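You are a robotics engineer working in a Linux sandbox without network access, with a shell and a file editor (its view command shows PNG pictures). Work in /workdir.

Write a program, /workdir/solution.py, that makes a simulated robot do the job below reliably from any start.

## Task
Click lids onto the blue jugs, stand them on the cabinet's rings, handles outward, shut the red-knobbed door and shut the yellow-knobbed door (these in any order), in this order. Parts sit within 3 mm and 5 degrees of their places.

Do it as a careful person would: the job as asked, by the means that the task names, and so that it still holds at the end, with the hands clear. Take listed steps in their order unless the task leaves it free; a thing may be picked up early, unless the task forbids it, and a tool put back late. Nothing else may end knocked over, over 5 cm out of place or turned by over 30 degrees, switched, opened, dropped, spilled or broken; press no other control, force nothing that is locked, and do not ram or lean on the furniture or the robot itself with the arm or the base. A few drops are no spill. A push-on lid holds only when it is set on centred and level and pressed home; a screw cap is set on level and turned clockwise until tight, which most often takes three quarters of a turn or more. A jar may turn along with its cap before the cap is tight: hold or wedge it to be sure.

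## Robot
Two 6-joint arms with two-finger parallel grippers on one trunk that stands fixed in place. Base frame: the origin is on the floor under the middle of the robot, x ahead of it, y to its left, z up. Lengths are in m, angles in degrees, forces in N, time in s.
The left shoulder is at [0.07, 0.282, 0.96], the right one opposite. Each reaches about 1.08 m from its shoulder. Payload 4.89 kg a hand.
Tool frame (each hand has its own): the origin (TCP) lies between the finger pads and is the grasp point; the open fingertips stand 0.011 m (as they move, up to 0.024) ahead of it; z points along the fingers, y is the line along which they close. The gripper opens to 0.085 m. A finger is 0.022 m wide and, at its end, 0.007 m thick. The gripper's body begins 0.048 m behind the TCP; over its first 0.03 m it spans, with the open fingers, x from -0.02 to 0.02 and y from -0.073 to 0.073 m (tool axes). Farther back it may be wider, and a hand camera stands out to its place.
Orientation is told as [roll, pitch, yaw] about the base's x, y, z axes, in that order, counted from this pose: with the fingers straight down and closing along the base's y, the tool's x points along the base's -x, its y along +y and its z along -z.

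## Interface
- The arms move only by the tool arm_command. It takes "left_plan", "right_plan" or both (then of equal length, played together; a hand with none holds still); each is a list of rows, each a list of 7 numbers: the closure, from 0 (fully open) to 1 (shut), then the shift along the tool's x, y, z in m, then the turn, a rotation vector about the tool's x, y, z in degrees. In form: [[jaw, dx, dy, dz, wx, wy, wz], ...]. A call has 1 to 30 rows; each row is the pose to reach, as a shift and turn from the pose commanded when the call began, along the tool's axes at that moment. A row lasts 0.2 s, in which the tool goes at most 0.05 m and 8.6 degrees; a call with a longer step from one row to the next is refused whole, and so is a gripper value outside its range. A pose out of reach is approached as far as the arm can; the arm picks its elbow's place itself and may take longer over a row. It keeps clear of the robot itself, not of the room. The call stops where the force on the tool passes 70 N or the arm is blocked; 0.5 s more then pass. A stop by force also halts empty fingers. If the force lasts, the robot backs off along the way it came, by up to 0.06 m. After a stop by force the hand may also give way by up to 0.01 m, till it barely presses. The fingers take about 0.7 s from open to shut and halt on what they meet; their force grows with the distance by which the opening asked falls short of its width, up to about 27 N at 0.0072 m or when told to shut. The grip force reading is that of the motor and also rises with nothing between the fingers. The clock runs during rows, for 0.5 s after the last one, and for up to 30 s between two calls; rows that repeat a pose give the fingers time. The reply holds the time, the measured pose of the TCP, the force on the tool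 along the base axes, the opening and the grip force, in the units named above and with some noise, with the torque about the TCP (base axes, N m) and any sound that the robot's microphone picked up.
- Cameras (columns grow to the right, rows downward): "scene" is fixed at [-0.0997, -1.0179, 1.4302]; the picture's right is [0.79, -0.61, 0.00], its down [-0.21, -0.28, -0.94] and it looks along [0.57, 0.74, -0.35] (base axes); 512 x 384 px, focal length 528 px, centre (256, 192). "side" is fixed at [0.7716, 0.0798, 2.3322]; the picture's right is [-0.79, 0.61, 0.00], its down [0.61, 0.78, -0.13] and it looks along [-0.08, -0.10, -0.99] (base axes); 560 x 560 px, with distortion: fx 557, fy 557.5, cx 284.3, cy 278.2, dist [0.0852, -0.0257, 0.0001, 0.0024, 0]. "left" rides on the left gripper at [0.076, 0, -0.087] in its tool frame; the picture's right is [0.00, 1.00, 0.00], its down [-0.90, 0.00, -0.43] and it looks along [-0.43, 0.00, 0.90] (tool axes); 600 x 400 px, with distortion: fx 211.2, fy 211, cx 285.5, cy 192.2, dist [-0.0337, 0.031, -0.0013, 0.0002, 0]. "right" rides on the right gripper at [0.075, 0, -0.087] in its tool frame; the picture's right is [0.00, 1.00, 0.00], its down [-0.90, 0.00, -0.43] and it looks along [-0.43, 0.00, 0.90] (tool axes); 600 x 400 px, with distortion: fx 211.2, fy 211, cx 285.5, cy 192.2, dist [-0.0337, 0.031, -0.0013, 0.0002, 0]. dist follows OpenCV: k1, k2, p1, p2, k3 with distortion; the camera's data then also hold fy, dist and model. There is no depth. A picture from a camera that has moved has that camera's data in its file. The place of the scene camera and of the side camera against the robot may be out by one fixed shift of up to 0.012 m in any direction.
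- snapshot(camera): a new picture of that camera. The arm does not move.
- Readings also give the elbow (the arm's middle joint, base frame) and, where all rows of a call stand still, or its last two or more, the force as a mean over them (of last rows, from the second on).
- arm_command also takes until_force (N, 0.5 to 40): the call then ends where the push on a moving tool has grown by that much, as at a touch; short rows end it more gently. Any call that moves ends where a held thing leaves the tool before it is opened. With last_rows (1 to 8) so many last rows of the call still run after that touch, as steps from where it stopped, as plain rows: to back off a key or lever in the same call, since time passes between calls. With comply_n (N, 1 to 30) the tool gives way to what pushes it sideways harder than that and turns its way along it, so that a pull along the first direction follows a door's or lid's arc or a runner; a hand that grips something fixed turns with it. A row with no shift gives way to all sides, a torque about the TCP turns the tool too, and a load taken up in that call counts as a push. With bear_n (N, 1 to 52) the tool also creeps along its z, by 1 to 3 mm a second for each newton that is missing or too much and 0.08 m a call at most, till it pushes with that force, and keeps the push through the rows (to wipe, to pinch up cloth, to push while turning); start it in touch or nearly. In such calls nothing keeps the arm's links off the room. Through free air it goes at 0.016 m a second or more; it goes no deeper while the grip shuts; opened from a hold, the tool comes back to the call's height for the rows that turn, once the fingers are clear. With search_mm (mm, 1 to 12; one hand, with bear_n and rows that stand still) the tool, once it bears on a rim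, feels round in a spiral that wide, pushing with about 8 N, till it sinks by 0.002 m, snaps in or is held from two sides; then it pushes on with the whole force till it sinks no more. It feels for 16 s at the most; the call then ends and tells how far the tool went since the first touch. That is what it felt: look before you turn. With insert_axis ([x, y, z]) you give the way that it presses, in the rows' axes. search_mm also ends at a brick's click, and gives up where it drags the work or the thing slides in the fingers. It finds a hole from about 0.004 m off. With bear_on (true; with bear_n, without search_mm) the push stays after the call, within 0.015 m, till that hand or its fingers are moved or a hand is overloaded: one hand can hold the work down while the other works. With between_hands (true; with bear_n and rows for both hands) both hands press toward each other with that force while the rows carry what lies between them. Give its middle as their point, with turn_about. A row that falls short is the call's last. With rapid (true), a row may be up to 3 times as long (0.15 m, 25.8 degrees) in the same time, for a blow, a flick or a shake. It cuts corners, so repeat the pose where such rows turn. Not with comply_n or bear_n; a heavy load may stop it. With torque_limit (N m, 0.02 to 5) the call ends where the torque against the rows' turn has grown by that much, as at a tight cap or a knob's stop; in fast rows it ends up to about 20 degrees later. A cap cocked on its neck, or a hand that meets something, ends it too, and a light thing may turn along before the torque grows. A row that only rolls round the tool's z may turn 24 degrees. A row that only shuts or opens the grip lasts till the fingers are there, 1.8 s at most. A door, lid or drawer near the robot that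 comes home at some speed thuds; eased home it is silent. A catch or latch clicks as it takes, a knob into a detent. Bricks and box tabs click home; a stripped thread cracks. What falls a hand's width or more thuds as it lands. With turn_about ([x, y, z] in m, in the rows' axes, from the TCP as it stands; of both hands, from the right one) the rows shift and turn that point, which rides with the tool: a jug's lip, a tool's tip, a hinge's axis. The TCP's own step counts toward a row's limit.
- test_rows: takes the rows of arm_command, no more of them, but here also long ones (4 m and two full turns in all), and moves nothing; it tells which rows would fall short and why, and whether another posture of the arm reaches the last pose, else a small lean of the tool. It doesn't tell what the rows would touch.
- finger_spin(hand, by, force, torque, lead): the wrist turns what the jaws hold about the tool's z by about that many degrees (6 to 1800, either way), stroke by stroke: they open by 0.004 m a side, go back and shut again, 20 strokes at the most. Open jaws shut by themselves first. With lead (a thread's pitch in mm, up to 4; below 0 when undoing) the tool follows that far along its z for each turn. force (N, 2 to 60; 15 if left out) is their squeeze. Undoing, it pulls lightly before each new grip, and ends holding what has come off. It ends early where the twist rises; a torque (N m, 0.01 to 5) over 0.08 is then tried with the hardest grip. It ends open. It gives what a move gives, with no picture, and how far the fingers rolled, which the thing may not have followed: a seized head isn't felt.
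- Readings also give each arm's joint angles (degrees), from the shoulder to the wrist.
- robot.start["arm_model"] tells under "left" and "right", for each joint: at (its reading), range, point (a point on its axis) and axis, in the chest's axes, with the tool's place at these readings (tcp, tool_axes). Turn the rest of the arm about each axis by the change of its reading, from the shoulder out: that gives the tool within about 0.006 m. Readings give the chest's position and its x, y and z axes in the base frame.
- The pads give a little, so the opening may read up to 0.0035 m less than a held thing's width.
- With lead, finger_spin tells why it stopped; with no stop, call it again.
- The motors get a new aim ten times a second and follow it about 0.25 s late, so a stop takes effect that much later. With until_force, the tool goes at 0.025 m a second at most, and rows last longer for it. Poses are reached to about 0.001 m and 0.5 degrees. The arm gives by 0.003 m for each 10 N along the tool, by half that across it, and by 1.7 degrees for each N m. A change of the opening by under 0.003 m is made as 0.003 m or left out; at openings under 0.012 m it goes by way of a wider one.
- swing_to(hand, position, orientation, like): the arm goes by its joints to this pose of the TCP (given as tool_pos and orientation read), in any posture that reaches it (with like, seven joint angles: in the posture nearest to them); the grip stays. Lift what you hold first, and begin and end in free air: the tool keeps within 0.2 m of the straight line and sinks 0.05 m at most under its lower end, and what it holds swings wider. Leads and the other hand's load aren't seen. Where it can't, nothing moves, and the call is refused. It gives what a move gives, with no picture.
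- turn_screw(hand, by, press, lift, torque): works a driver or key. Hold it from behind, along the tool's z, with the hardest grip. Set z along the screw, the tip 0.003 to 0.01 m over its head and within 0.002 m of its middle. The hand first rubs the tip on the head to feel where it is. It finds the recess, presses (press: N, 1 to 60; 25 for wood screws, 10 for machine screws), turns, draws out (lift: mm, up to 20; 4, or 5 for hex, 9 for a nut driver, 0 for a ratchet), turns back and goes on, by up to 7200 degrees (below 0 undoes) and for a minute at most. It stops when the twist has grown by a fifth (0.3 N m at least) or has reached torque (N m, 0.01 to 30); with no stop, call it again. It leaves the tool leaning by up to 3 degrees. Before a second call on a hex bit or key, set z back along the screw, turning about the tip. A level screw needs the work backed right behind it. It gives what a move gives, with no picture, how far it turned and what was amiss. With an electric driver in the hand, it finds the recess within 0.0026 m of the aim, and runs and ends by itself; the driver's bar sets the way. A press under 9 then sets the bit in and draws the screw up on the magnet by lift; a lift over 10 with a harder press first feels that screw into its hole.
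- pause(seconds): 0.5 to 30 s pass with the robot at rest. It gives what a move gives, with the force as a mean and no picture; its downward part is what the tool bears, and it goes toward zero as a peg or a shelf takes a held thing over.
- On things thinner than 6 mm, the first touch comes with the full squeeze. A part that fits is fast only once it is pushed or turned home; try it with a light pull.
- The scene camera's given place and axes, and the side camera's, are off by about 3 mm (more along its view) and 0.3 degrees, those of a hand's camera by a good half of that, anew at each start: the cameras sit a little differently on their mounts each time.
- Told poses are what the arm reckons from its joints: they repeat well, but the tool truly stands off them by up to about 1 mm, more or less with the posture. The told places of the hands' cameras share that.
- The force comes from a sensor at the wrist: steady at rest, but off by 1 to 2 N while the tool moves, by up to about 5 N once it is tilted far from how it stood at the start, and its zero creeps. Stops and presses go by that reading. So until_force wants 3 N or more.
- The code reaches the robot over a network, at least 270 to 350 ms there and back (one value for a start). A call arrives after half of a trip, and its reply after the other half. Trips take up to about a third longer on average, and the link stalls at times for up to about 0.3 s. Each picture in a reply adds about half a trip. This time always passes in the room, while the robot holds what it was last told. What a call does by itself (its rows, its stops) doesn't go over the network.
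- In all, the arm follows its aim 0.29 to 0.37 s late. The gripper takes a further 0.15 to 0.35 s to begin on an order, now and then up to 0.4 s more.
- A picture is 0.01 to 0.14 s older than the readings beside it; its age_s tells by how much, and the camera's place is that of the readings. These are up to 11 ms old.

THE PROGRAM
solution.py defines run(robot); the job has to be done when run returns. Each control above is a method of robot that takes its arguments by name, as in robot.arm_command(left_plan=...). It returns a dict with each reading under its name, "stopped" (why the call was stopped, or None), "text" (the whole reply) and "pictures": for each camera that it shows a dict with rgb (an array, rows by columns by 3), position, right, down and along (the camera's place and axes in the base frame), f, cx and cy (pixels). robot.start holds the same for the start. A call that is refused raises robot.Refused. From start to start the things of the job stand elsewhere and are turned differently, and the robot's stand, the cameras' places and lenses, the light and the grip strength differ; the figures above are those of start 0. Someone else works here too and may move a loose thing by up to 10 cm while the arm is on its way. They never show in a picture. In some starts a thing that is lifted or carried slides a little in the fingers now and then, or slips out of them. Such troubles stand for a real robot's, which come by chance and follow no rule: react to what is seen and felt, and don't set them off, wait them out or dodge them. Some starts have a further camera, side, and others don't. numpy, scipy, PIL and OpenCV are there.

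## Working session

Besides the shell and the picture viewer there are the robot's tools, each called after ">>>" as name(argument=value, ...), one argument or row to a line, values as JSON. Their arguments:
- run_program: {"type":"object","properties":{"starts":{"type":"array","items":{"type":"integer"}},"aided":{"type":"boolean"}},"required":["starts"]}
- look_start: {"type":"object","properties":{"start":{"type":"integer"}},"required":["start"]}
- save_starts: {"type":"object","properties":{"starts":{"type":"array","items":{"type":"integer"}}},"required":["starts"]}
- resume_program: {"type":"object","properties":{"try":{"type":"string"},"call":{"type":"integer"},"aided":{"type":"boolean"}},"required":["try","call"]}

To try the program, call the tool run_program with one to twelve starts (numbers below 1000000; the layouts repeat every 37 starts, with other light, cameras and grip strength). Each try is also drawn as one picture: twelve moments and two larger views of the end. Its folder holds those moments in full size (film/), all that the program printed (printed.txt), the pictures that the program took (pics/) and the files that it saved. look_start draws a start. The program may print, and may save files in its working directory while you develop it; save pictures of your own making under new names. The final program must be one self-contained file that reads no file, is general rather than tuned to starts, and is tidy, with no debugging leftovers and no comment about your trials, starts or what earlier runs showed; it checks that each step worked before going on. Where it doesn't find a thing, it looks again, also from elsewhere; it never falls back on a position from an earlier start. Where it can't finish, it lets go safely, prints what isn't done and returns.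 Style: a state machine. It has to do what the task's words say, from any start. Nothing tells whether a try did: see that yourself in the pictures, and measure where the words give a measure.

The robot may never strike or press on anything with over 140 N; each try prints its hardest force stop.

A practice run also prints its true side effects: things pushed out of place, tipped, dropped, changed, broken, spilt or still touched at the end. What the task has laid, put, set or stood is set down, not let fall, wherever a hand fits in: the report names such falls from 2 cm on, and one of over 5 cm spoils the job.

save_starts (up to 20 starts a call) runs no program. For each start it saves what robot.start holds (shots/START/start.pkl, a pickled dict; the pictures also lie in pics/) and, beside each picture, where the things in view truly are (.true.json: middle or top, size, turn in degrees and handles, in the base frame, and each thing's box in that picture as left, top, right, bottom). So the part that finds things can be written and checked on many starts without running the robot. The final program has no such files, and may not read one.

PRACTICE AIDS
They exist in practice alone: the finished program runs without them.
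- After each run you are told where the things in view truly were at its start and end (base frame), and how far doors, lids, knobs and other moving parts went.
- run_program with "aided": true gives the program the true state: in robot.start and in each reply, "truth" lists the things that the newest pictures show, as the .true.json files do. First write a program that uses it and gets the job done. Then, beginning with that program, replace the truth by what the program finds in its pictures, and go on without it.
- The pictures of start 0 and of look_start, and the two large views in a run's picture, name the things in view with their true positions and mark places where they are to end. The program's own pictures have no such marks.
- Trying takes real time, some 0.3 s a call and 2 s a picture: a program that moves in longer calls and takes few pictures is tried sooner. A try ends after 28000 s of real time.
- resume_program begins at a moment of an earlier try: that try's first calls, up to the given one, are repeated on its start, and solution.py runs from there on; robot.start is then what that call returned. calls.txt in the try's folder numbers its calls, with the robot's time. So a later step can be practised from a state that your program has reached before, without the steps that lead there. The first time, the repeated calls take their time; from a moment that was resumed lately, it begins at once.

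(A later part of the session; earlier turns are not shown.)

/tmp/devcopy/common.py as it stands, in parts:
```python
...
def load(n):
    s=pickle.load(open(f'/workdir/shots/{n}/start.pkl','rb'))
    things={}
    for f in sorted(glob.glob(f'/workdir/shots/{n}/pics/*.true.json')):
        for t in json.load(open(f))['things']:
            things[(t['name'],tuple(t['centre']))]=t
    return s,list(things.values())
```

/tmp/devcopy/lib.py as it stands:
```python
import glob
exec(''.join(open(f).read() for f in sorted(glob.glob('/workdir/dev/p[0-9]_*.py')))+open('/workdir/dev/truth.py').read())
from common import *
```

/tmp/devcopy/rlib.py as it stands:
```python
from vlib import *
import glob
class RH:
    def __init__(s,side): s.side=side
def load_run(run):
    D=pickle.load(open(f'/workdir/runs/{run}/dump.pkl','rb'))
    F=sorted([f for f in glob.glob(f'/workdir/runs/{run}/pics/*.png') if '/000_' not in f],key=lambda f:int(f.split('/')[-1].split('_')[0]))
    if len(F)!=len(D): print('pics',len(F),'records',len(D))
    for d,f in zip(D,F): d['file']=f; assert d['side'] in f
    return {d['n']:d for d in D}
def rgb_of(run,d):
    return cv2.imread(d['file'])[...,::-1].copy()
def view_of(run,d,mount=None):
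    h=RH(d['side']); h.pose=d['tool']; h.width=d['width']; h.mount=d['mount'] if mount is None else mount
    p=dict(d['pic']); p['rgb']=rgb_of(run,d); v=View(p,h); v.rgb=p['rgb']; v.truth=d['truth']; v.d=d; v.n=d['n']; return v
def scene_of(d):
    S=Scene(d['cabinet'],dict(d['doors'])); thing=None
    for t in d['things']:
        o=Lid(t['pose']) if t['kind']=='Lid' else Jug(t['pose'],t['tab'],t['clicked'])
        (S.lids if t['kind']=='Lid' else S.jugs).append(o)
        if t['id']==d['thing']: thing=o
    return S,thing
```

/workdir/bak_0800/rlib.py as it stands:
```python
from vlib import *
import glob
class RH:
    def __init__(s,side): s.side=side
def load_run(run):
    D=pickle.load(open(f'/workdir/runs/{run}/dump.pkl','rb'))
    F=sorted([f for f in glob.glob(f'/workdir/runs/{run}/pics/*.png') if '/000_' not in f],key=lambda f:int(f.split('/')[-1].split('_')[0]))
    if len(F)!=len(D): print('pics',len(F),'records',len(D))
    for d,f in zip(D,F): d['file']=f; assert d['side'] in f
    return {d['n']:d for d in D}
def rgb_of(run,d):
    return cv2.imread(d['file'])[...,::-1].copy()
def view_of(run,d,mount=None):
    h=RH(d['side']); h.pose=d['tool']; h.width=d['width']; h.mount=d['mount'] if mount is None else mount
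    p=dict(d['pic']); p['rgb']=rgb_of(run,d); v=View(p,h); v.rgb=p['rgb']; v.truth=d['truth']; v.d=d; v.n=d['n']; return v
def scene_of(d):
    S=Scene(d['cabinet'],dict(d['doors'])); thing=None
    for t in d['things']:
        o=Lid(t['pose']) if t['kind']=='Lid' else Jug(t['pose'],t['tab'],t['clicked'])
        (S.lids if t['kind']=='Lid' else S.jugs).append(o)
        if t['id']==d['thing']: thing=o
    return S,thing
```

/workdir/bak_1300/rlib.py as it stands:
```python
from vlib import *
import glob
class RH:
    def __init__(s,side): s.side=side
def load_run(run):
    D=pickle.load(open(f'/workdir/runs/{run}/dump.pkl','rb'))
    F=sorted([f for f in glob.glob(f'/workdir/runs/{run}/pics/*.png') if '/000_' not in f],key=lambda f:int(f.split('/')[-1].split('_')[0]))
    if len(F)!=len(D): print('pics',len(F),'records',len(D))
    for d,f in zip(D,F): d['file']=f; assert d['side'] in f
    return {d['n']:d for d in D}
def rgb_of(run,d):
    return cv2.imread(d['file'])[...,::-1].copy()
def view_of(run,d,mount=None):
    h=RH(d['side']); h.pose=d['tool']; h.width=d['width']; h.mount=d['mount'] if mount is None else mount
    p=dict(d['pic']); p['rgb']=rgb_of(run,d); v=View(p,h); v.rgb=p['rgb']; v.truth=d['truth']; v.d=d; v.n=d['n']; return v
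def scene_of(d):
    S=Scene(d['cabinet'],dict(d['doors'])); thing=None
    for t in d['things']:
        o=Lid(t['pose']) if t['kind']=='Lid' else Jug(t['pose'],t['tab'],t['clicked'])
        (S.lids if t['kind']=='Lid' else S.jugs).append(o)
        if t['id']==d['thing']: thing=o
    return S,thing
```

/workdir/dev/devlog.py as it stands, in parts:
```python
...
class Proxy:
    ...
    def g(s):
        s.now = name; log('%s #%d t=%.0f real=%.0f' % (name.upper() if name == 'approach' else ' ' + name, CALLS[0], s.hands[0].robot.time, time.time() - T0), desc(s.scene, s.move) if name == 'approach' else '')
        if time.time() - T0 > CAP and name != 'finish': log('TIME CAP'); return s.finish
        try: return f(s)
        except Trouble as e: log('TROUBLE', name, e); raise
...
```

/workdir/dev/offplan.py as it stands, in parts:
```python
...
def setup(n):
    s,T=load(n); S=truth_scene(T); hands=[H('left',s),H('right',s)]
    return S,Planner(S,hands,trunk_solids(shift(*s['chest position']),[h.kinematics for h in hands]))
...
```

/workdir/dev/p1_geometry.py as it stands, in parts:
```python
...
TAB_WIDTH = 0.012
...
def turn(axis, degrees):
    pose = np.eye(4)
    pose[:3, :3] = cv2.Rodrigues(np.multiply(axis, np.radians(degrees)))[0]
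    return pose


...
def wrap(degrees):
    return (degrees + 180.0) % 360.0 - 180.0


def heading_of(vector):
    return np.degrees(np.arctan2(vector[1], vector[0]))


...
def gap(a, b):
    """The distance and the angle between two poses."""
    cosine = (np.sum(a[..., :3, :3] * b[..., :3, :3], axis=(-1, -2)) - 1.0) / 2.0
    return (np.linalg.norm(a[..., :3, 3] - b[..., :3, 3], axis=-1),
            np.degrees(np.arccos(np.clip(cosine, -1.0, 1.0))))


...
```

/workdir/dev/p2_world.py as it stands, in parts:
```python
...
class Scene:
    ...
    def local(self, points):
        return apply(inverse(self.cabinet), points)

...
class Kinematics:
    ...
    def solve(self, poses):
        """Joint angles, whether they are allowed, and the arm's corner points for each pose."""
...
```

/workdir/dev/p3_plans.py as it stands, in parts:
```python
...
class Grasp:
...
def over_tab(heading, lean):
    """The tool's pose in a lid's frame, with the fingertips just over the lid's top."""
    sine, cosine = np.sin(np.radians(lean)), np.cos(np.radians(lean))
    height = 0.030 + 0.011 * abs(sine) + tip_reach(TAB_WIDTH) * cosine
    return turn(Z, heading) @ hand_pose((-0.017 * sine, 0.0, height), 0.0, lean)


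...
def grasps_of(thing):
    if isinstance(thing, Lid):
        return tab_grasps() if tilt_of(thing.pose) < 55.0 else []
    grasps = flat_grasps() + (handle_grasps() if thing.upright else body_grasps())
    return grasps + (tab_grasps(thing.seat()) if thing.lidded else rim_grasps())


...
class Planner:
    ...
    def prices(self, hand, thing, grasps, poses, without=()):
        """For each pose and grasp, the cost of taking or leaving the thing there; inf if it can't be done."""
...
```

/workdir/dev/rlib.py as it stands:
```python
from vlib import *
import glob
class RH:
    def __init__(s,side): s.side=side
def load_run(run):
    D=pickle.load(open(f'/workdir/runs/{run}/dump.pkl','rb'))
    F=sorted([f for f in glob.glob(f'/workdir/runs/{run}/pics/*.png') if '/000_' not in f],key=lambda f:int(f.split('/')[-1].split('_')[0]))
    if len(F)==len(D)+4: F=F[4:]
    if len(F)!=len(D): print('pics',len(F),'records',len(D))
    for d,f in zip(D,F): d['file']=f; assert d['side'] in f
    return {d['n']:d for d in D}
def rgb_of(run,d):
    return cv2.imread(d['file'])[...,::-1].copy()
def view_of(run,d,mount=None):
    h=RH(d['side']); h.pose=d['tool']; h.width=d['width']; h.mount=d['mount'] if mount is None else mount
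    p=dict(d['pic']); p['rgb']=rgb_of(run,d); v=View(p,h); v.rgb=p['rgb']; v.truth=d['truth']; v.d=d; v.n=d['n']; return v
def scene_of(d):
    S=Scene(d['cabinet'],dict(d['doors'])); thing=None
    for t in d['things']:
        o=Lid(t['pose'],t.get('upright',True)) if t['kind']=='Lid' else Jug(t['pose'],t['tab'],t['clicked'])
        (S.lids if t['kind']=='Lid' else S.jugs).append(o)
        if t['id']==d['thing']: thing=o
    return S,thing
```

```bash
cd /workdir/dev; cat p6_things.py
```

```text
# --------------------------------------------------------------------------- finding jugs and lids


def lathe(*profile):
    return np.concatenate([circle(radius, height) for radius, height in profile])


def mouth(radius, height):
    """A circle drawn out to a spout opposite the handle."""
    points = circle(1.0, 0.0, 72)
    off_spout = np.degrees(np.arccos(-points[:, 0]))
    return points * (radius + 0.0045 * np.maximum(1.0 - off_spout / 30.0, 0.0) ** 1.5)[:, None] + height * Z


def jug_parts():
    along = unit(np.gradient(HANDLE[:, :2], axis=0))
    corners = [(out * a, side * b) for a, b in ((0.5, 0.3), (0.225, 0.5)) for out in (1, -1) for side in (1, -1)]
    sections = [[(r + out * thick * up, side * wide, h - out * thick * ahead) for out, side in corners]
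                for (r, h, thick, wide), (ahead, up) in zip(HANDLE, along)]
    return [lathe((JUG_FOOT_RADIUS, 0.0), (0.0366, 0.004), (0.0429, 0.12)),
            np.r_[lathe((0.0429, 0.118), (0.0443, 0.121)), mouth(JUG_RIM_RADIUS, JUG_HEIGHT)],
            *(np.array(a + b) for a, b in zip(sections, sections[1:]))]


LID_SHAPE = Shape([lathe((LID_PLUG_RADIUS, 0.0), (LID_PLUG_RADIUS, 0.0205)),
                   lathe((LID_RADIUS, 0.0205), (LID_RADIUS, LID_FLANGE), (0.02, 0.03))], layered=True)
TUMBLED_LID_SHAPE = Shape(LID_SHAPE.parts + [lathe((0.011, 0.03), (0.011, LID_HEIGHT))])
BODY = Shape(jug_parts()[:2], haze=0.5)
HANDLED_BODY = Shape(jug_parts())
OPEN_JUG_SHAPE = Shape(jug_parts(), [mouth(0.0444, JUG_HEIGHT - 0.0008)], haze=0.5)
LIDDED_JUG_SHAPE = Shape(jug_parts() + [LID_SHAPE.parts[1] + LID_SEAT * Z], haze=0.5)
DEEP_BLUE = 0.28  # a lid is bluer than this, a jug paler
SURE, LIKELY = 0.55, 0.4  # merits of a sighting


def shape_of(thing):
    if isinstance(thing, Lid):
        return LID_SHAPE if thing.upright else TUMBLED_LID_SHAPE
    return LIDDED_JUG_SHAPE if thing.lidded else OPEN_JUG_SHAPE


def fit_resting(views, thing, screens, reaches=WIDE, spread=0.008):
    """Fits the pose of a thing that stands or lies about where it is thought to."""
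    if tilt_of(thing.pose) > 1.0 or not thing.upright:
        middle = shift(*thing.middle)
        centred = inverse(middle) @ thing.pose
        return fit(views, shape_of(thing),
                   lambda values, _: middle @ nudge(values[:6]) @ centred @ nudge([0, 0, 0, 0, 0, values[6]]),
                   (spread, spread, 0.002, 0.02, 0.02, 0.1, 0.08), screens, reaches)
    found = fit(views, shape_of(thing), lambda values, _: slid(thing.pose, values),
                (spread, spread, 0.0005, 1e-6 if isinstance(thing, Lid) else 0.1), screens, reaches)
    shows_handle = np.sum(found.points[:, 0] > 0.06) >= 6
    found.pose = slid(thing.pose, found.values * [1, 1, 0, shows_handle])
    return found


def fit_again(views, thing, screens):
    """Fits a resting thing close to its known pose, or farther off where that is clearly better."""
    close, far = (fit_resting(views, thing, screens, reaches) for reaches in (NARROW, WIDE))
    return far if far.support > close.support + 0.02 else close


def fit_tumbled(views, thing, screens, reaches=WIDE, shape=None):
    """Fits the pose of a thing that may lean any way."""
    middle = shift(*thing.middle)
    centred = inverse(middle) @ thing.pose
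    return fit(views, shape or shape_of(thing), lambda values, _: middle @ nudge(values) @ centred,
               [0.01] * 3 + [0.25] * 3, screens, reaches)


def fit_held(view, thing, screens):
    """Fits the pose of a thing in the fingers, in which it may have slid down or swung."""
    twist, swing, swings = 0.015, 0.06, (10.0, -10.0)
    if isinstance(thing, Lid):
        twist, swing, swings = (0.004, 0.004, ()) if thing.upright else (0.06, swing, swings)

    def attempt(reaches, slide, swing, sunk=0.0, swung=0.0):
        held = turn(Y, swung) @ inverse(view.tool) @ thing.pose
        return fit([view], shape_of(thing),
                   lambda values, _: shift(z=values[6] - sunk) @ view.tool @ nudge(values[:6]) @ held,
                   (0.0007, 0.001, 0.0007, twist, swing, twist, slide), screens, reaches)

    slips = [(sunk, 0.0) for sunk in (0.0, 0.006, 0.012)] + [(0.002, swung) for swung in swings]
    still = max((attempt(reaches, 0.0005, 0.004) for reaches in (NARROW, WIDE)), key=lambda found: found.support)
    slipped = max((attempt(WIDE, 0.004, swing, *slip) for slip in slips), key=lambda found: found.support)
    return slipped if slipped.support > still.support + 0.08 else still


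def handle_turn(views, jug, scene, screens):
    """By how much a supposed jug is to be turned about its axis for its handle to lie on blue."""
    turns, merits = np.arange(0.0, 360.0, 12.0), []
    for degrees in turns:
        turned = replace(jug, pose=jug.pose @ turn(Z, degrees))
        merit = 0.0 if scene.has_room_for(turned) else -np.inf
        for view in views if merit == 0.0 else ():
            points, normals, _ = HANDLED_BODY.outline(view, turned.pose)
            seen = (points[:, 0] > 0.052) & view.sees(apply(turned.pose, points), screens)
            pixels, across = view.project(apply(turned.pose, points[seen])), normals[seen]
            falls = view.sample(view.blue, pixels - 1.5 * across) - view.sample(view.blue, pixels + 3.0 * across)
            merit += np.sum(np.clip(falls, -0.1, 0.1) - 0.01)
        merits.append(merit)
    return turns[np.argmax(merits)]


def blue_spots(views, scene, window, height, templates, count):
    """The places in a window of the cabinet's plan where, at a height over the board, the pairs of
    points of a template lie inside and outside something blue; each with its template's number."""
    step, margin = 0.005, 22
    (left, right), (front, back) = window
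    plan = np.mgrid[left - margin * step:right + margin * step:step,
                    front - margin * step:back + margin * step:step, 0:1][..., 0]
    points = apply(scene.cabinet, np.moveaxis(plan, 0, -1)) + height * Z
    screens = scene.screens()
    maps = np.float32([np.where(view.sees(points, screens), view.sample(view.blue, view.project(points)), np.nan)
                       for view in views])

    def offset(point):
        i, j = np.round(np.divide(point[:2], step)).astype(int) + margin
        return maps[:, i:maps.shape[1] - 2 * margin + i, j:maps.shape[2] - 2 * margin + j]

    votes = []
    for inner, outer in templates:
        total, seen = 0.0, len(inner) / 2
        for a, b in zip(inner, outer):
            fall = np.clip(offset(a) - offset(b), -0.1, 0.1)
            total, seen = total + np.nansum(fall, axis=0), seen + np.isfinite(fall).sum(axis=0)
        votes.append(total / seen)
    best = np.max(votes, axis=0)
    peaks = np.argwhere((best == ndimage.maximum_filter(best, 11)) & (best > 0.025))
    peaks = peaks[np.argsort(-best[tuple(peaks.T)])[:count]]
    return zip(points[tuple(peaks.T + margin)], np.argmax(votes, axis=0)[tuple(peaks.T)])


def guesses(views, scene):
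    """Supposed things that would explain the blue spots on the table, and in and on the cabinet."""
    discs = [(circle(0.039, 0.0, 24), circle(0.055, 0.0, 24))]
    border = np.array([(x, y, 0.0) for x in (-1.0, -0.5, 0.0, 0.5, 1.0) for y in (-1.0, 0.0, 1.0)
                       if abs(x) == 1.0 or y])
    outer = border * [0.06, 0.06, 0.0] + 0.04 * X * border * (border[:, 1:2] == 0.0)
    headings = np.arange(0, 180, 15)
    oblongs = [[apply(turn(Z, heading), points) for points in (border * [0.06, 0.028, 0.0], outer)]
               for heading in headings]
    table = (-0.85, 0.85), (TABLE_EDGE - 0.03, 0.3)
    cabinet = (-CABINET_HALF_WIDTH, CABINET_HALF_WIDTH), (0.0, CABINET_DEPTH)
    for window, level, count in ((table, -BOARD_THICKNESS / 3, 7), (cabinet, CABINET_FLOOR, 3),
                                 (cabinet, CABINET_HEIGHT, 1)):

        def places(height, templates):
            for (x, y, z), k in blue_spots(views, scene, window, level + height, templates, count):
                top = scene.top_under((x, y, z), 0.03) if window is table else z - height
                yield x, y, top, headings[k] + heading_of(scene.cabinet[:3, 0])

        yield from (Lid(standing(*place)) for place in places(LID_FLANGE, discs))
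        yield from (Jug(standing(*place)) for place in places(JUG_HEIGHT + 0.003, discs))
        for way in ('left', 'on handle', 'propped'):
            for *point, heading in places(LYING_WAYS[way][0], oblongs):
                yield from (Jug(lying(*point, heading + back, way)) for back in (0, 180))


def shows_lid(views, pose, screens):
    """Whether the views show the deep blue of a lid where one at that pose would be."""
    points = apply(pose, circle(0.025, LID_FLANGE, 12))
    blues = np.concatenate([np.zeros(2)] + [view.sample(view.blue, view.project(points[view.sees(points, screens)]))
                                            for view in views])
    return np.median(blues) > DEEP_BLUE


def find_tab(views, pose, screens):
    """By how much the tab of a lid is turned from the x axis of its pose, and the merit of it showing plainly."""
    turns = np.arange(-90.0, 90.0, 3.0)
    frames = np.array([pose @ turn(Z, degrees) for degrees in turns])
    edges = [((-0.013, -0.006, 0.0455), (0.013, -0.006, 0.0455), 8),
             ((-0.013, 0.006, 0.0455), (0.013, 0.006, 0.0455), 8),
             ((-0.015, 0.006, 0.029), (0.015, 0.006, 0.029), 9),
             ((0.016, -0.005, 0.029), (0.016, 0.005, 0.029), 3)]
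    merits = np.zeros(len(turns))
    for view in (view for view in views if apply(inverse(pose), view.camera[:3, 3])[2] > LID_HEIGHT):
        eye = inverse(frames) @ view.camera[:, 3]
        for a, b, count in edges:
            facing = np.c_[np.sign(eye[:, :2]), np.ones(len(turns))][:, None]
            points = apply(frames, np.linspace(a, b, count) * facing)
            pixels = view.project(points)
            across = 1.2 * unit(pixels[:, -1:] - pixels[:, :1])[..., ::-1] * [1.0, -1.0]
            steps = (view.sample(view.light, pixels + across) - view.sample(view.light, pixels - across))
            merits += count * np.sqrt(abs(np.mean(steps * view.sees(points, screens), axis=1)))
    merits = ndimage.gaussian_filter1d(merits, 1.0, mode='wrap') / max(28 * len(views), 1)
    return turns[merits.argmax()], 2.0 * max(merits.max() - np.median(merits) - 0.07, 0.0)


def door_angle(views, scene, colour):
    """How far a door stands open, by its knob; None if the views don't show the knob."""
    angles = np.arange(-3.0, DOOR_STOP + 3.0, 0.5)
    knobs = np.array([apply(scene.door_frame(colour, angle), KNOB) for angle in angles])
    merits = np.zeros(len(angles))
    for view in views:
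        tint = view.colours[colour]
        size = view.focal[0] * KNOB_RADIUS / np.linalg.norm(knobs - view.camera[:3, 3], axis=1)
        inner, outer = (view.sample(tint, view.project(knobs)[:, None]
                                    + size[:, None, None] * circle(radius, 0.0, 12)[:, :2]) for radius in (0.45, 1.9))
        merits += np.maximum(inner.mean(axis=1) - np.percentile(outer, 75, axis=1) - 0.02, 0.0) * view.sees(knobs)
    best = merits.argmax()
    near = (abs(angles - angles[best]) < 6.0) * np.maximum(merits - merits[best] / 2, 0.0)
    return float(np.clip(near @ angles / near.sum(), 0.0, DOOR_STOP)) if merits[best] > 0.08 else None


def nearest_views(views, thing, screens):
    showing = [view for view in views if view.sees(thing.middle + circle(0.04, 0.0, 6), screens).mean() > 0.4]
    return sorted(showing, key=lambda view: np.linalg.norm(view.camera[:3, 3] - thing.middle))[:4]


def merit_of(found):
    return found.support * min(1.0, found.count / 80)


def fit_jug(views, pose, scene, fitter):
    """Finds the handle of a jug whose body is at a pose, and whether it has a lid; returns it with its merit."""
    screens = scene.screens()
    pose = pose @ turn(Z, handle_turn(views, Jug(pose), scene, screens))
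    jug = max((Jug(fitter(views, Jug(pose, tab), screens).pose, tab) for tab in (None, 0.0)),
              key=lambda jug: merit_of(fit_resting(views, jug, screens, NARROW)))
    found = fit_again(views, jug, screens)
    jug.pose, seat = found.pose, found.pose @ jug.seat()
    if merit_of(found) > LIKELY and shows_lid(views, seat, screens):
        jug.turn_tab(find_tab(views, seat, screens)[0])
    return jug, merit_of(found)


def lid_of(found, views, screens, upright):
    """The lid that a fit stands for, with its tab as seen, and its merit."""
    degrees, merit = find_tab(views, found.pose, screens)
    return Lid(found.pose @ turn(Z, degrees), upright), merit_of(found) + merit


def resting_things(views, scene):
    """The jugs and lids that may stand or lie on a top, each with its merit."""
    screens = scene.screens()
    for thing in guesses(views, scene):
        near = nearest_views(views, thing, screens)
        found = fit_resting(near, thing, screens)
        if isinstance(thing, Jug) and merit_of(found) > 0.2:
            yield fit_jug(near, found.pose, scene, fit_resting)
        elif merit_of(found) > LIKELY and shows_lid(near, found.pose, screens):
            yield lid_of(found, near, screens, True)


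def out_of_true(thing, scene):
    return tilt_of(thing.pose) > 6.0 or not scene.rests(thing)


def tumbled_jugs(views, scene):
    """Further jugs that may lean on something, each with its merit."""
    screens = scene.screens()
    for thing in guesses(views, scene):
        if isinstance(thing, Jug) and scene.off_things(thing.middle) > 0.0:
            near = nearest_views(views, thing, screens)
            found = fit_tumbled(near, thing, screens, LOOSE, BODY)
            if merit_of(found) > 0.25:
                jug, merit = fit_jug(near, found.pose, scene, fit_tumbled)
                if out_of_true(jug, scene):
                    yield jug, merit - 0.05


def deep_blue_spots(views, scene):
    """The places, away from the known things, that nearly all views show in the deep blue of a lid."""
    grid = np.mgrid[-0.8:0.8:0.015, TABLE_EDGE:0.27:0.015, 0.01:CABINET_HEIGHT + 0.06:0.015]
    points, screens = apply(scene.cabinet, np.moveaxis(grid, 0, -1)), scene.screens()
    seen = np.array([view.sees(points, screens) for view in views])
    blue = seen & [view.sample(view.blue, view.project(points)) > DEEP_BLUE for view in views]
    apart = scene.off_things(points)
    borne = (grid[2] < 0.1) | (apart < 0.07) | (abs(grid[0]) < CABINET_HALF_WIDTH + 0.06)
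    share = blue.sum(axis=0) / (seen.sum(axis=0) + 0.5) * (borne & (apart > 0.008))
    mass = ndimage.gaussian_filter(share ** 4, (1.0, 1.0, 1.5), mode='constant')
    peaks = np.argwhere((mass == ndimage.maximum_filter(mass, 7)) & (mass > 0.1))
    return points[tuple(peaks[np.argsort(-mass[tuple(peaks.T)])[:5]].T)]


def tumbled_lids(views, scene):
    """Further lids that may lie any way, or on something, each with its merit."""
    screens = scene.screens()
    ways = [shift(z=height) for height in (-0.018, 0.0, 0.018)] + [
        turn(Z, heading) @ turn(Y, tilt) @ shift(z=-0.018)
        for tilt, step in ((40, 90), (80, 45), (120, 60), (155, 90), (180, 360)) for heading in range(0, 360, step)]
    for point in deep_blue_spots(views, scene):
        near, fits = nearest_views(views, Lid(shift(*point - LID_FLANGE * Z)), screens), []
        for least in (0.25, np.inf):
            tries = [fit_tumbled(near, Lid(shift(*point) @ way, False), screens, LOOSE) for way in ways]
            fits += [fit_tumbled(near, Lid(found.pose, False), screens) for found in sorted(tries, key=merit_of)[-4:]]
            point = apply(max(fits, key=merit_of).pose, 0.018 * Z)
            if max(map(merit_of, fits)) < least:
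                break
        lid, merit = max((lid_of(found, near, screens, False) for found in fits), key=lambda pair: pair[1])
        if out_of_true(lid, scene):
            yield lid, merit - 0.05


def unmoved_things(views, scene, remembered):
    """The remembered things that are still about where they were, or hidden on their rings; each with its merit."""
    for thing in (thing for thing in remembered if not thing.missed):
        screens = Scene(scene.cabinet, scene.doors, [other for other in remembered if other is not thing]).screens()
        near = nearest_views(views, thing, screens)
        found = fit_again(near, thing, screens)
        if merit_of(found) > 0.45:
            thing.pose = found.pose
            yield thing, lid_of(found, near, screens, True)[1] if isinstance(thing, Lid) else merit_of(found) + 0.1
        elif isinstance(thing, Jug) and thing.placed and min(scene.doors.values()) < 45.0:
            yield thing, 1.0


def likeliest(merits, kind, least, scene):
    """The supposed things of a kind, up to their number, that have the most merit and room beside each other."""
    chosen, beside = [], Scene(jugs=scene.jugs if kind is Lid else [])
    for thing in sorted(merits, key=merits.get, reverse=True):
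        if (isinstance(thing, kind) and merits[thing] > least and scene.has_room_for(thing)
                and beside.off_things(thing.middle) > 0.002 and not any(collide(thing, other) for other in chosen)):
            chosen.append(thing)
    return chosen[:JUG_COUNT]


def inherit(things, remembered):
    """Takes each new one of the things for the likest remembered one that is missing; returns the others of these."""
    def unlikeness(old):
        return np.linalg.norm(old.middle - thing.middle) + (isinstance(old, Jug) and old.lidded != thing.lidded)

    missing = [old for old in remembered if old not in things]
    for thing in things:
        if thing not in remembered and missing:
            old = missing.pop(np.argmin([unlikeness(old) for old in missing]))
            thing.failures = old.failures
            if isinstance(old, Jug) and old.clicked:
                thing.clicked, thing.tab = True, thing.tab if thing.lidded and thing.upright else old.tab
    return missing


def take_stock(views, scene, jugs, lids):
    """Puts the jugs and lids that the views show into the scene, with what is known of the remembered ones;
    returns the merit of each."""
    scene.jugs, scene.lids = [], []
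    merits = dict([*resting_things(views, scene), *unmoved_things(views, scene, jugs + lids)])
    scene.jugs = likeliest(merits, Jug, SURE + 0.05, scene)
    if len(scene.jugs) < JUG_COUNT:
        merits.update(tumbled_jugs(views, scene))
        scene.jugs = likeliest(merits, Jug, LIKELY, scene)
    looking_bare = [jug for jug in scene.jugs if not jug.lidded]
    scene.lost = inherit(scene.jugs, jugs)
    for jug in scene.jugs:
        jug.tab = jug.tab if jug.clicked else None
    scene.lids = [lid for lid in likeliest(merits, Lid, SURE + 0.3, scene) if lid.upright]
    merits.update(tumbled_lids(views, scene))
    if len(likeliest(merits, Lid, SURE, scene)) + sum(jug.clicked for jug in jugs) > JUG_COUNT:
        for jug in looking_bare:
            jug.tab, jug.clicked = None, False
    scene.lids = likeliest(merits, Lid, LIKELY, scene)[:JUG_COUNT - sum(jug.clicked for jug in scene.jugs)]
    inherit(scene.lids, lids)
    return {thing: merits[thing] for thing in scene.jugs + scene.lids}


def cabinet_as_seen(views, scene):
    """The pose of the cabinet, which a push may have shifted, by the rings that the views show."""
    found = fit(views, RINGS, lambda values, _: slid(scene.cabinet, values), (0.005, 0.005, 0.0003, 0.005),
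                scene.screens())
    return found.pose if found.support > 0.4 and found.count >= 20 else scene.cabinet


def foot_offset(view, ring):
    """Where a jug's foot stands in the frame of its ring, by the gap that shows between the foot
    and the ring's line; None if the view doesn't show that."""
    radii, gaps = np.arange(0.025, 0.052, 0.0004), np.arange(0.0, 0.0125, 0.0002)
    line = RING_RADIUS + np.arange(-0.003, 0.0031, 0.0002)[:, None, None]
    foot, inner, outer = line - gaps[:, None], line - RING_LINE / 2, line + RING_LINE / 2
    centred_gap, blur = RING_RADIUS - JUG_FOOT_RADIUS + 0.0006, 1.1
    offsets = np.mgrid[-0.005:0.0051:0.0001, -0.005:0.0051:0.0001].reshape(2, -1).T
    misfits = []
    for way in circle(1.0, 0.0, 90)[np.arange(-16, 17)]:
        points = apply(ring, way * radii[:, None])
        if not view.sees(points).all():
            continue
        pixels = view.project(points)
        beside = view.project(apply(ring, way * radii[0] + 0.001 * np.cross(Z, way)))
        width = blur * np.ptp(radii) / abs(np.linalg.det([pixels[-1] - pixels[0], unit(beside - pixels[0])]))
        body, band_start, band_end = (special.ndtr((edge - radii) / width)
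                                      for edge in (foot, np.maximum(inner, foot), outer))
        model = np.stack([np.ones_like(body), band_end - band_start, body], -1)
        profile = view.sample(view.blue, pixels)
        shares = profile @ model
        blues = np.linalg.solve(np.swapaxes(model, -1, -2) @ model + 1e-6 * np.eye(3), shares[..., None])[..., 0]
        errors = (profile @ profile - np.sum(blues * shares, -1) * (blues[..., 1:] >= 0.0).all(-1)).min(axis=0)
        misfits.append(np.interp(centred_gap - offsets @ way[:2], gaps, np.log(errors / errors.min())))
    misfit = np.mean(misfits, axis=0) if len(misfits) >= 15 else np.ones(1)
    return offsets[misfit.argmin()] if misfit.min() < 0.7 else None
```

```bash
cd /workdir/dev; cat > q53.py <<'E'
from offplan import *
import pickle
bad=pickle.load(open('/tmp/bad0.pkl','rb'))+pickle.load(open('/tmp/bad1.pkl','rb'))
for n,i,pose in bad:
    if i!=5 or n==17: continue
    S,P=setup(n); t=(S.lids+S.jugs)[i]; t.pose=pose
    print(n,S.cabinet[:3,3].round(2),round(heading_of(S.cabinet[:3,0])),S.local(pose[:3,3]).round(2),'base',pose[:3,3].round(2),round(heading_of(pose[:3,0])),'others',[S.local(j.pose[:3,3]).round(2)[:2] for j in S.jugs if j is not t],S.doors)
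    for h in P.hands:
        G=grasps_of(t); held=t.pose@np.array([g.tool for g in G]); ok=h.kinematics.solve(held)[1]
        print('   ',h.side,'dist %.2f'%np.linalg.norm(pose[:2,3]-h.kinematics.base[:2]),'reachable',ok.sum(),'of',len(G))
E
python3 q53.py
```

```text
0 [0.74 0.09 0.72] -45 [ 0.52  0.03 -0.01] base [ 1.14 -0.26  0.71] -127 others [array([-0.27,  0.12]), array([-0.35, -0.07])] {'red': 112.0, 'yellow': 112.0}
    left dist 1.27 reachable 0 of 156
    right dist 1.09 reachable 2 of 156
20 [0.78 0.05 0.72] -45 [0.36 0.06 0.  ] base [ 1.07 -0.16  0.72] 147 others [array([-0.41,  0.09]), array([-0.39, -0.04])] {'red': 112.0, 'yellow': 112.0}
    left dist 1.17 reachable 0 of 156
    right dist 1.04 reachable 16 of 156
20 [0.78 0.05 0.72] -45 [0.37 0.03 0.  ] base [ 1.06 -0.19  0.72] 118 others [array([-0.41,  0.09]), array([-0.39, -0.04])] {'red': 112.0, 'yellow': 112.0}
    left dist 1.17 reachable 0 of 156
    right dist 1.03 reachable 12 of 156
20 [0.78 0.05 0.72] -45 [0.38 0.04 0.  ] base [ 1.08 -0.19  0.72] 132 others [array([-0.41,  0.09]), array([-0.39, -0.04])] {'red': 112.0, 'yellow': 112.0}
    left dist 1.18 reachable 0 of 156
    right dist 1.04 reachable 12 of 156
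22 [ 0.78 -0.02  0.72] -45 [0.39 0.12 0.  ] base [ 1.14 -0.21  0.72] 140 others [array([-0.39,  0.04]), array([-0.41, -0.13])] {'red': 112.0, 'yellow': 112.0}
    left dist 1.25 reachable 0 of 156
    right dist 1.10 reachable 2 of 156
1 [ 0.78 -0.02  0.72] -45 [ 0.49  0.02 -0.01] base [ 1.14 -0.35  0.71] 41 others [array([-0.34,  0.13]), array([-0.4 , -0.02])] {'red': 112.0, 'yellow': 112.0}
    left dist 1.33 reachable 0 of 156
    right dist 1.08 reachable 0 of 156
1 [ 0.78 -0.02  0.72] -45 [0.39 0.06 0.  ] base [ 1.1  -0.25  0.72] 20 others [array([-0.34,  0.13]), array([-0.4 , -0.02])] {'red': 112.0, 'yellow': 112.0}
    left dist 1.24 reachable 0 of 156
    right dist 1.05 reachable 7 of 156
3 [0.81 0.09 0.72] -45 [ 0.38 -0.01  0.  ] base [ 1.08 -0.19  0.72] 109 others [array([-0.28,  0.12]), array([-0.33, -0.15])] {'red': 112.0, 'yellow': 112.0}
    left dist 1.18 reachable 0 of 156
    right dist 1.04 reachable 7 of 156
3 [0.81 0.09 0.72] -45 [0.39 0.03 0.  ] base [ 1.11 -0.17  0.72] 104 others [array([-0.28,  0.12]), array([-0.33, -0.15])] {'red': 112.0, 'yellow': 112.0}
    left dist 1.21 reachable 0 of 156
    right dist 1.08 reachable 1 of 156
13 [0.81 0.02 0.72] -45 [0.4  0.02 0.  ] base [ 1.11 -0.26  0.72] 127 others [array([-0.36,  0.06]), array([-0.47, -0.09])] {'red': 112.0, 'yellow': 112.0}
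    left dist 1.25 reachable 0 of 156
    right dist 1.06 reachable 11 of 156
13 [0.81 0.02 0.72] -45 [ 0.46 -0.01 -0.01] base [ 1.13 -0.32  0.71] 90 others [array([-0.36,  0.06]), array([-0.47, -0.09])] {'red': 112.0, 'yellow': 112.0}
    left dist 1.30 reachable 0 of 156
    right dist 1.08 reachable 1 of 156
13 [0.81 0.02 0.72] -45 [0.39 0.05 0.  ] base [ 1.12 -0.23  0.72] 119 others [array([-0.36,  0.06]), array([-0.47, -0.09])] {'red': 112.0, 'yellow': 112.0}
    left dist 1.25 reachable 0 of 156
    right dist 1.08 reachable 5 of 156
15 [ 0.78 -0.09  0.72] -45 [ 0.47  0.06 -0.01] base [ 1.16 -0.38  0.71] -123 others [array([-0.36,  0.12]), array([-0.38, -0.16])] {'red': 112.0, 'yellow': 112.0}
    left dist 1.36 reachable 0 of 156
    right dist 1.10 reachable 2 of 156
15 [ 0.78 -0.09  0.72] -45 [ 0.51  0.03 -0.01] base [ 1.16 -0.43  0.71] -87 others [array([-0.36,  0.12]), array([-0.38, -0.16])] {'red': 112.0, 'yellow': 112.0}
    left dist 1.39 reachable 0 of 156
    right dist 1.10 reachable 0 of 156
15 [ 0.78 -0.09  0.72] -45 [ 0.48  0.02 -0.01] base [ 1.13 -0.42  0.71] -102 others [array([-0.36,  0.12]), array([-0.38, -0.16])] {'red': 112.0, 'yellow': 112.0}
    left dist 1.36 reachable 0 of 156
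    right dist 1.07 reachable 5 of 156
31 [0.74 0.09 0.72] -45 [0.39 0.04 0.  ] base [ 1.05 -0.16  0.72] 114 others [array([-0.42,  0.09]), array([-0.36, -0.13])] {'red': 112.0, 'yellow': 112.0}
    left dist 1.14 reachable 0 of 156
    right dist 1.02 reachable 11 of 156
```

```bash
cd /workdir/dev; cat > q54.py <<'E'
from rlib import *
import os
for run in sorted(os.listdir('/workdir/runs')):
    f=f'/workdir/runs/{run}/dump.pkl'
    if not os.path.exists(f) or run[:3]<'017': continue
    try: D=pickle.load(open(f,'rb'))
    except Exception: continue
    if not D or 'things' not in D[0]: continue
    prev=None
    for a,b in zip(D,D[1:]):
        if a['state']=='approach' and b['state'] in ('survey',) :
            t=next((t for t in a['things'] if t['id']==a['thing']),None)
            c=next((d for d in D if d['n']>b['n'] and d['state']=='approach'),None)
            if t is None or c is None: continue
            S=Scene(a['cabinet'])
            old=[u for u in a['things'] if all(np.linalg.norm(u['pose'][:3,3]-v['pose'][:3,3])>0.01 for v in c['things'])]
            new=[u for u in c['things'] if all(np.linalg.norm(u['pose'][:3,3]-v['pose'][:3,3])>0.01 for v in a['things'])]
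            if len(old)==1 and len(new)==1:
                o,n=old[0]['pose'],new[0]['pose']
                print(run,a['n'],old[0]['kind'],'target' if old[0] is t else 'other',S.local(o[:3,3]).round(3)[:2],'->',S.local(n[:3,3]).round(3)[:2],'d %.3f turn %.0f'%gap(o,n),'base dir %.0f'%heading_of((n-o)[:3,3]),'reach %.2f>%.2f'%tuple(min(np.linalg.norm(p[:2,3]-[0.07,s*0.282]) for s in (1,-1)) for p in (o,n)))
E
python3 q54.py
```

```text
018_start75 254 Jug target [0.41 0.  ] -> [0.36 0.03] d 0.054 turn 1 base dir 100 reach 1.00>0.99
018_start78 45 Lid target [-0.13 -0.12] -> [-0.1  -0.07] d 0.052 turn 0 base dir 16 reach 0.58>0.62
018_start81 45 Lid target [ 0.12 -0.14] -> [ 0.14 -0.08] d 0.071 turn 3 base dir 32 reach 0.67>0.73
019_start129 82 Lid target [ 0.13 -0.14] -> [ 0.16 -0.07] d 0.073 turn 3 base dir 22 reach 0.63>0.71
019_start129 364 Jug target [-0.53  0.3 ] -> [-0.23  0.2 ] d 0.319 turn 158 base dir -63 reach 0.55>0.62
019_start129 392 Jug target [-0.23  0.2 ] -> [-0.33  0.2 ] d 0.103 turn 173 base dir 135 reach 0.62>0.55
019_start129 416 Jug target [-0.33  0.2 ] -> [-0.23  0.2 ] d 0.100 turn 172 base dir -46 reach 0.55>0.61
019_start129 441 Jug target [-0.23  0.2 ] -> [-0.17  0.2 ] d 0.056 turn 0 base dir -44 reach 0.61>0.66
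019_start129 465 Jug target [-0.17  0.2 ] -> [-0.33  0.2 ] d 0.156 turn 172 base dir 134 reach 0.66>0.55
019_start129 489 Jug target [-0.33  0.2 ] -> [-0.53  0.3 ] d 0.224 turn 172 base dir 109 reach 0.55>0.55
019_start130 112 Lid target [ 0.12 -0.12] -> [ 0.03 -0.1 ] d 0.094 turn 6 base dir 124 reach 0.73>0.71
019_start132 342 Jug target [-0.36  0.21] -> [-0.33  0.2 ] d 0.035 turn 2 base dir -49 reach 0.61>0.63
019_start132 367 Jug target [-0.33  0.2 ] -> [-0.54  0.28] d 0.231 turn 174 base dir 115 reach 0.63>0.60
019_start132 413 Jug target [-0.55  0.28] -> [-0.33  0.2 ] d 0.232 turn 173 base dir -65 reach 0.60>0.63
019_start132 459 Jug target [-0.33  0.2 ] -> [-0.55  0.29] d 0.236 turn 173 base dir 115 reach 0.63>0.60
019_start132 482 Jug target [-0.55  0.29] -> [-0.33  0.2 ] d 0.234 turn 173 base dir -65 reach 0.60>0.63
019_start133 285 Jug target [-0.54  0.28] -> [-0.17  0.2 ] d 0.370 turn 157 base dir -58 reach 0.60>0.73
019_start133 310 Jug target [-0.17  0.2 ] -> [-0.54  0.3 ] d 0.375 turn 156 base dir 119 reach 0.73>0.62
019_start133 380 Jug target [-0.54  0.3 ] -> [-0.17  0.2 ] d 0.375 turn 158 base dir -60 reach 0.61>0.73
019_start133 403 Jug target [-0.17  0.2 ] -> [-0.54  0.3 ] d 0.377 turn 158 base dir 120 reach 0.73>0.61
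019_start133 449 Jug target [-0.54  0.3 ] -> [-0.54  0.28] d 0.017 turn 7 base dir -125 reach 0.61>0.60
019_start136 386 Jug target [-0.55  0.28] -> [-0.55  0.3 ] d 0.020 turn 9 base dir 52 reach 0.63>0.65
019_start136 409 Jug target [-0.55  0.3 ] -> [-0.55  0.28] d 0.020 turn 9 base dir -135 reach 0.65>0.63
019_start136 455 Jug target [-0.54  0.28] -> [-0.55  0.3 ] d 0.022 turn 7 base dir 59 reach 0.63>0.65
022_start185 49 Lid target [-0.12 -0.12] -> [-0.13 -0.06] d 0.052 turn 3 base dir 47 reach 0.54>0.56
025_start225 143 Jug other [ 0.   -0.09] -> [ 0.04 -0.13] d 0.057 turn 1 base dir -96 reach 0.73>0.73
025_start248 46 Lid target [-0.   -0.12] -> [ 0.04 -0.07] d 0.063 turn 3 base dir -38 reach 0.64>0.67
034_start401 132 Lid target [ 0.12 -0.12] -> [ 0.14 -0.07] d 0.052 turn 0 base dir 26 reach 0.71>0.76
034_start404 149 Lid target [-0.12 -0.12] -> [-0.15 -0.07] d 0.056 turn 3 base dir 21 reach 0.64>0.68
034_start405 130 Lid target [-0.26  0.04] -> [-0.31 -0.01] d 0.074 turn 6 base dir 179 reach 0.51>0.44
```

```bash
cd /workdir/dev; cat > q55.py <<'E'
from offplan import *
import pickle
bad=pickle.load(open('/tmp/bad0.pkl','rb'))+pickle.load(open('/tmp/bad1.pkl','rb'))
seen17=False
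for n,i,pose in bad:
    if i>2: continue
    if n==17 and i: continue
    S,P=setup(n); t=(S.lids+S.jugs)[i]; t.pose=pose
    row=[]
    for lean in (0,15,28,40,60,75):
        G=[Grasp('stub',over_tab(az,lean)@turn(Z,roll),0.045,TAB_WIDTH,0) for az in range(0,360,15) for roll in (0,180)]
        pr=np.min([P.prices(h,t,G,t.pose)[0] for h in P.hands],axis=0)
        az=np.repeat(np.arange(0,360,15),2); off=abs(wrap(2*az)/2)
        row.append('%d:%2d/%s'%(lean,np.isfinite(pr).sum(),'%2d'%off[np.isfinite(pr)].min() if np.isfinite(pr).any() else '--'))
    print(n,i,S.local(pose[:3,3]).round(3)[:2],*row)
E
python3 q55.py
```

```text
0 2 [ 0.168 -0.114] 0: 0/-- 15: 7/30 28:14/45 40:14/45 60: 9/30 75: 4/30
6 0 [-0.085 -0.033] 0: 0/-- 15: 9/15 28:15/30 40:15/30 60: 7/45 75: 1/75
6 0 [-0.151 -0.05 ] 0: 0/-- 15: 5/30 28:10/30 40:12/15 60: 9/15 75: 2/15
6 2 [ 0.137 -0.059] 0:12/30 15: 9/45 28:11/45 40:11/45 60: 9/30 75: 2/45
8 0 [-0.117 -0.047] 0: 0/-- 15:11/30 28:14/30 40:12/30 60: 7/30 75: 1/75
8 0 [-0.162 -0.081] 0: 0/-- 15: 6/30 28:14/30 40:12/45 60:10/45 75: 2/75
8 0 [-0.134 -0.054] 0:10/30 15: 7/45 28:11/45 40:11/45 60: 8/45 75: 1/75
8 2 [ 0.15  -0.051] 0: 0/-- 15: 5/15 28: 8/30 40: 8/30 60: 8/30 75: 1/75
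10 2 [ 0.183 -0.131] 0: 0/-- 15: 7/15 28:16/15 40:13/30 60:11/45 75: 6/45
12 2 [ 0.169 -0.131] 0: 4/30 15:13/15 28:16/30 40:14/30 60:11/30 75: 4/45
16 0 [-0.236  0.062] 0: 0/-- 15: 4/45 28: 7/45 40: 0/-- 60: 2/30 75: 0/--
16 0 [-0.237  0.218] 0: 0/-- 15: 2/75 28: 6/75 40: 2/60 60: 0/-- 75: 0/--
16 0 [-0.358  0.105] 0: 0/-- 15: 6/60 28: 1/90 40: 0/-- 60: 0/-- 75: 0/--
16 0 [-0.238  0.062] 0: 0/-- 15: 4/45 28: 7/45 40: 0/-- 60: 2/30 75: 0/--
16 0 [-0.32   0.057] 0: 0/-- 15:10/30 28: 0/-- 40: 0/-- 60: 0/-- 75: 0/--
16 2 [ 0.149 -0.067] 0: 0/-- 15: 6/30 28:13/15 40:14/15 60: 7/15 75: 0/--
20 0 [-0.168 -0.102] 0: 0/-- 15: 7/30 28:14/45 40:13/30 60:12/30 75: 3/30
20 0 [-0.129 -0.033] 0: 0/-- 15: 5/30 28:11/15 40:11/15 60: 9/15 75: 1/45
22 2 [ 0.179 -0.135] 0: 0/-- 15: 7/15 28:15/15 40:13/30 60:11/45 75: 6/45
26 0 [-0.108 -0.046] 0: 0/-- 15:12/15 28:13/30 40:15/30 60: 8/30 75: 0/--
26 2 [ 0.175 -0.132] 0: 0/-- 15:10/30 28:18/15 40:16/15 60:10/15 75: 2/30
28 0 [-0.174 -0.105] 0: 0/-- 15: 6/45 28:14/45 40:14/30 60:12/30 75: 3/45
28 0 [-0.133 -0.055] 0:10/30 15: 7/45 28:13/45 40:13/45 60:10/45 75: 1/75
30 0 [-0.14 -0.04] 0: 0/-- 15: 5/45 28:10/45 40:12/45 60: 9/45 75: 2/75
30 2 [ 0.128 -0.036] 0: 0/-- 15: 6/30 28:10/30 40:10/30 60: 8/15 75: 1/30
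36 2 [ 0.126 -0.045] 0: 0/-- 15: 7/15 28:12/15 40:12/15 60: 7/60 75: 2/75
1 0 [-0.151 -0.065] 0: 0/-- 15: 6/30 28:12/15 40:12/15 60: 9/15 75: 1/30
5 0 [-0.167 -0.087] 0: 0/-- 15: 6/30 28:12/45 40:14/45 60:10/45 75: 2/60
11 2 [ 0.124 -0.03 ] 0: 0/-- 15: 5/30 28:11/15 40:11/15 60: 8/15 75: 2/15
11 2 [ 0.178 -0.122] 0: 0/-- 15: 7/30 28:16/30 40:13/45 60:11/30 75: 5/30
13 2 [ 0.168 -0.139] 0:14/30 15:16/15 28:17/30 40:15/30 60:13/15 75: 7/30
15 0 [-0.167 -0.106] 0: 0/-- 15: 7/45 28:15/30 40:14/30 60:14/15 75: 6/30
15 0 [-0.136 -0.032] 0: 0/-- 15: 4/60 28:12/45 40:12/45 60: 9/45 75: 1/60
17 0 [-0.287  0.016] 0:14/30 15: 7/60 28: 2/90 40: 0/-- 60: 0/-- 75: 0/--
17 0 [-0.235  0.041] 0: 0/-- 15: 4/15 28: 5/30 40: 2/45 60: 0/-- 75: 0/--
17 0 [-0.266  0.032] 0:24/30 15:15/30 28: 5/60 40: 2/60 60: 0/-- 75: 0/--
17 0 [-0.278  0.138] 0:30/15 15:22/15 28: 5/45 40: 0/-- 60: 0/-- 75: 0/--
19 2 [ 0.129 -0.035] 0: 0/-- 15: 5/30 28: 8/30 40:10/30 60: 7/30 75: 1/75
19 2 [ 0.177 -0.125] 0: 0/-- 15: 7/30 28:16/30 40:13/45 60: 9/45 75: 7/30
21 2 [ 0.164 -0.104] 0: 0/-- 15:10/30 28:12/15 40:12/15 60: 8/15 75: 4/ 0
21 2 [ 0.149 -0.071] 0: 0/-- 15: 7/45 28:11/45 40:11/45 60: 9/30 75: 2/30
23 0 [-0.186 -0.135] 0: 0/-- 15: 6/45 28:16/30 40:16/30 60:11/30 75: 5/30
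23 0 [-0.135 -0.036] 0: 0/-- 15: 4/45 28: 8/30 40:10/30 60: 8/15 75: 0/--
23 2 [ 0.18  -0.128] 0: 0/-- 15: 6/30 28:16/15 40:14/45 60:11/30 75: 4/45
25 2 [ 0.17 -0.11] 0: 0/-- 15: 9/15 28:16/30 40:13/45 60: 9/45 75: 4/45
27 2 [ 0.12  -0.038] 0: 0/-- 15: 6/45 28:11/45 40:13/30 60: 8/30 75: 2/60
29 0 [-0.174 -0.13 ] 0: 0/-- 15:10/30 28:16/30 40:15/30 60:12/30 75: 4/60
33 0 [-0.153 -0.067] 0: 0/-- 15: 6/30 28:12/45 40:12/45 60:10/45 75: 1/75
33 2 [ 0.14  -0.068] 0:14/30 15: 9/45 28:11/45 40:13/30 60: 9/30 75: 2/30
35 0 [-0.105 -0.04 ] 0: 0/-- 15:11/15 28:14/15 40:13/15 60:10/15 75: 1/75
35 0 [-0.175 -0.133] 0: 0/-- 15: 9/30 28:18/15 40:16/30 60:12/30 75: 0/--
35 1 [-0.27  -0.031] 0: 0/-- 15: 7/30 28:11/45 40: 8/45 60: 2/60 75: 0/--
35 1 [-0.287  0.097] 0: 0/-- 15: 6/15 28: 2/30 40: 0/-- 60: 0/-- 75: 0/--
```

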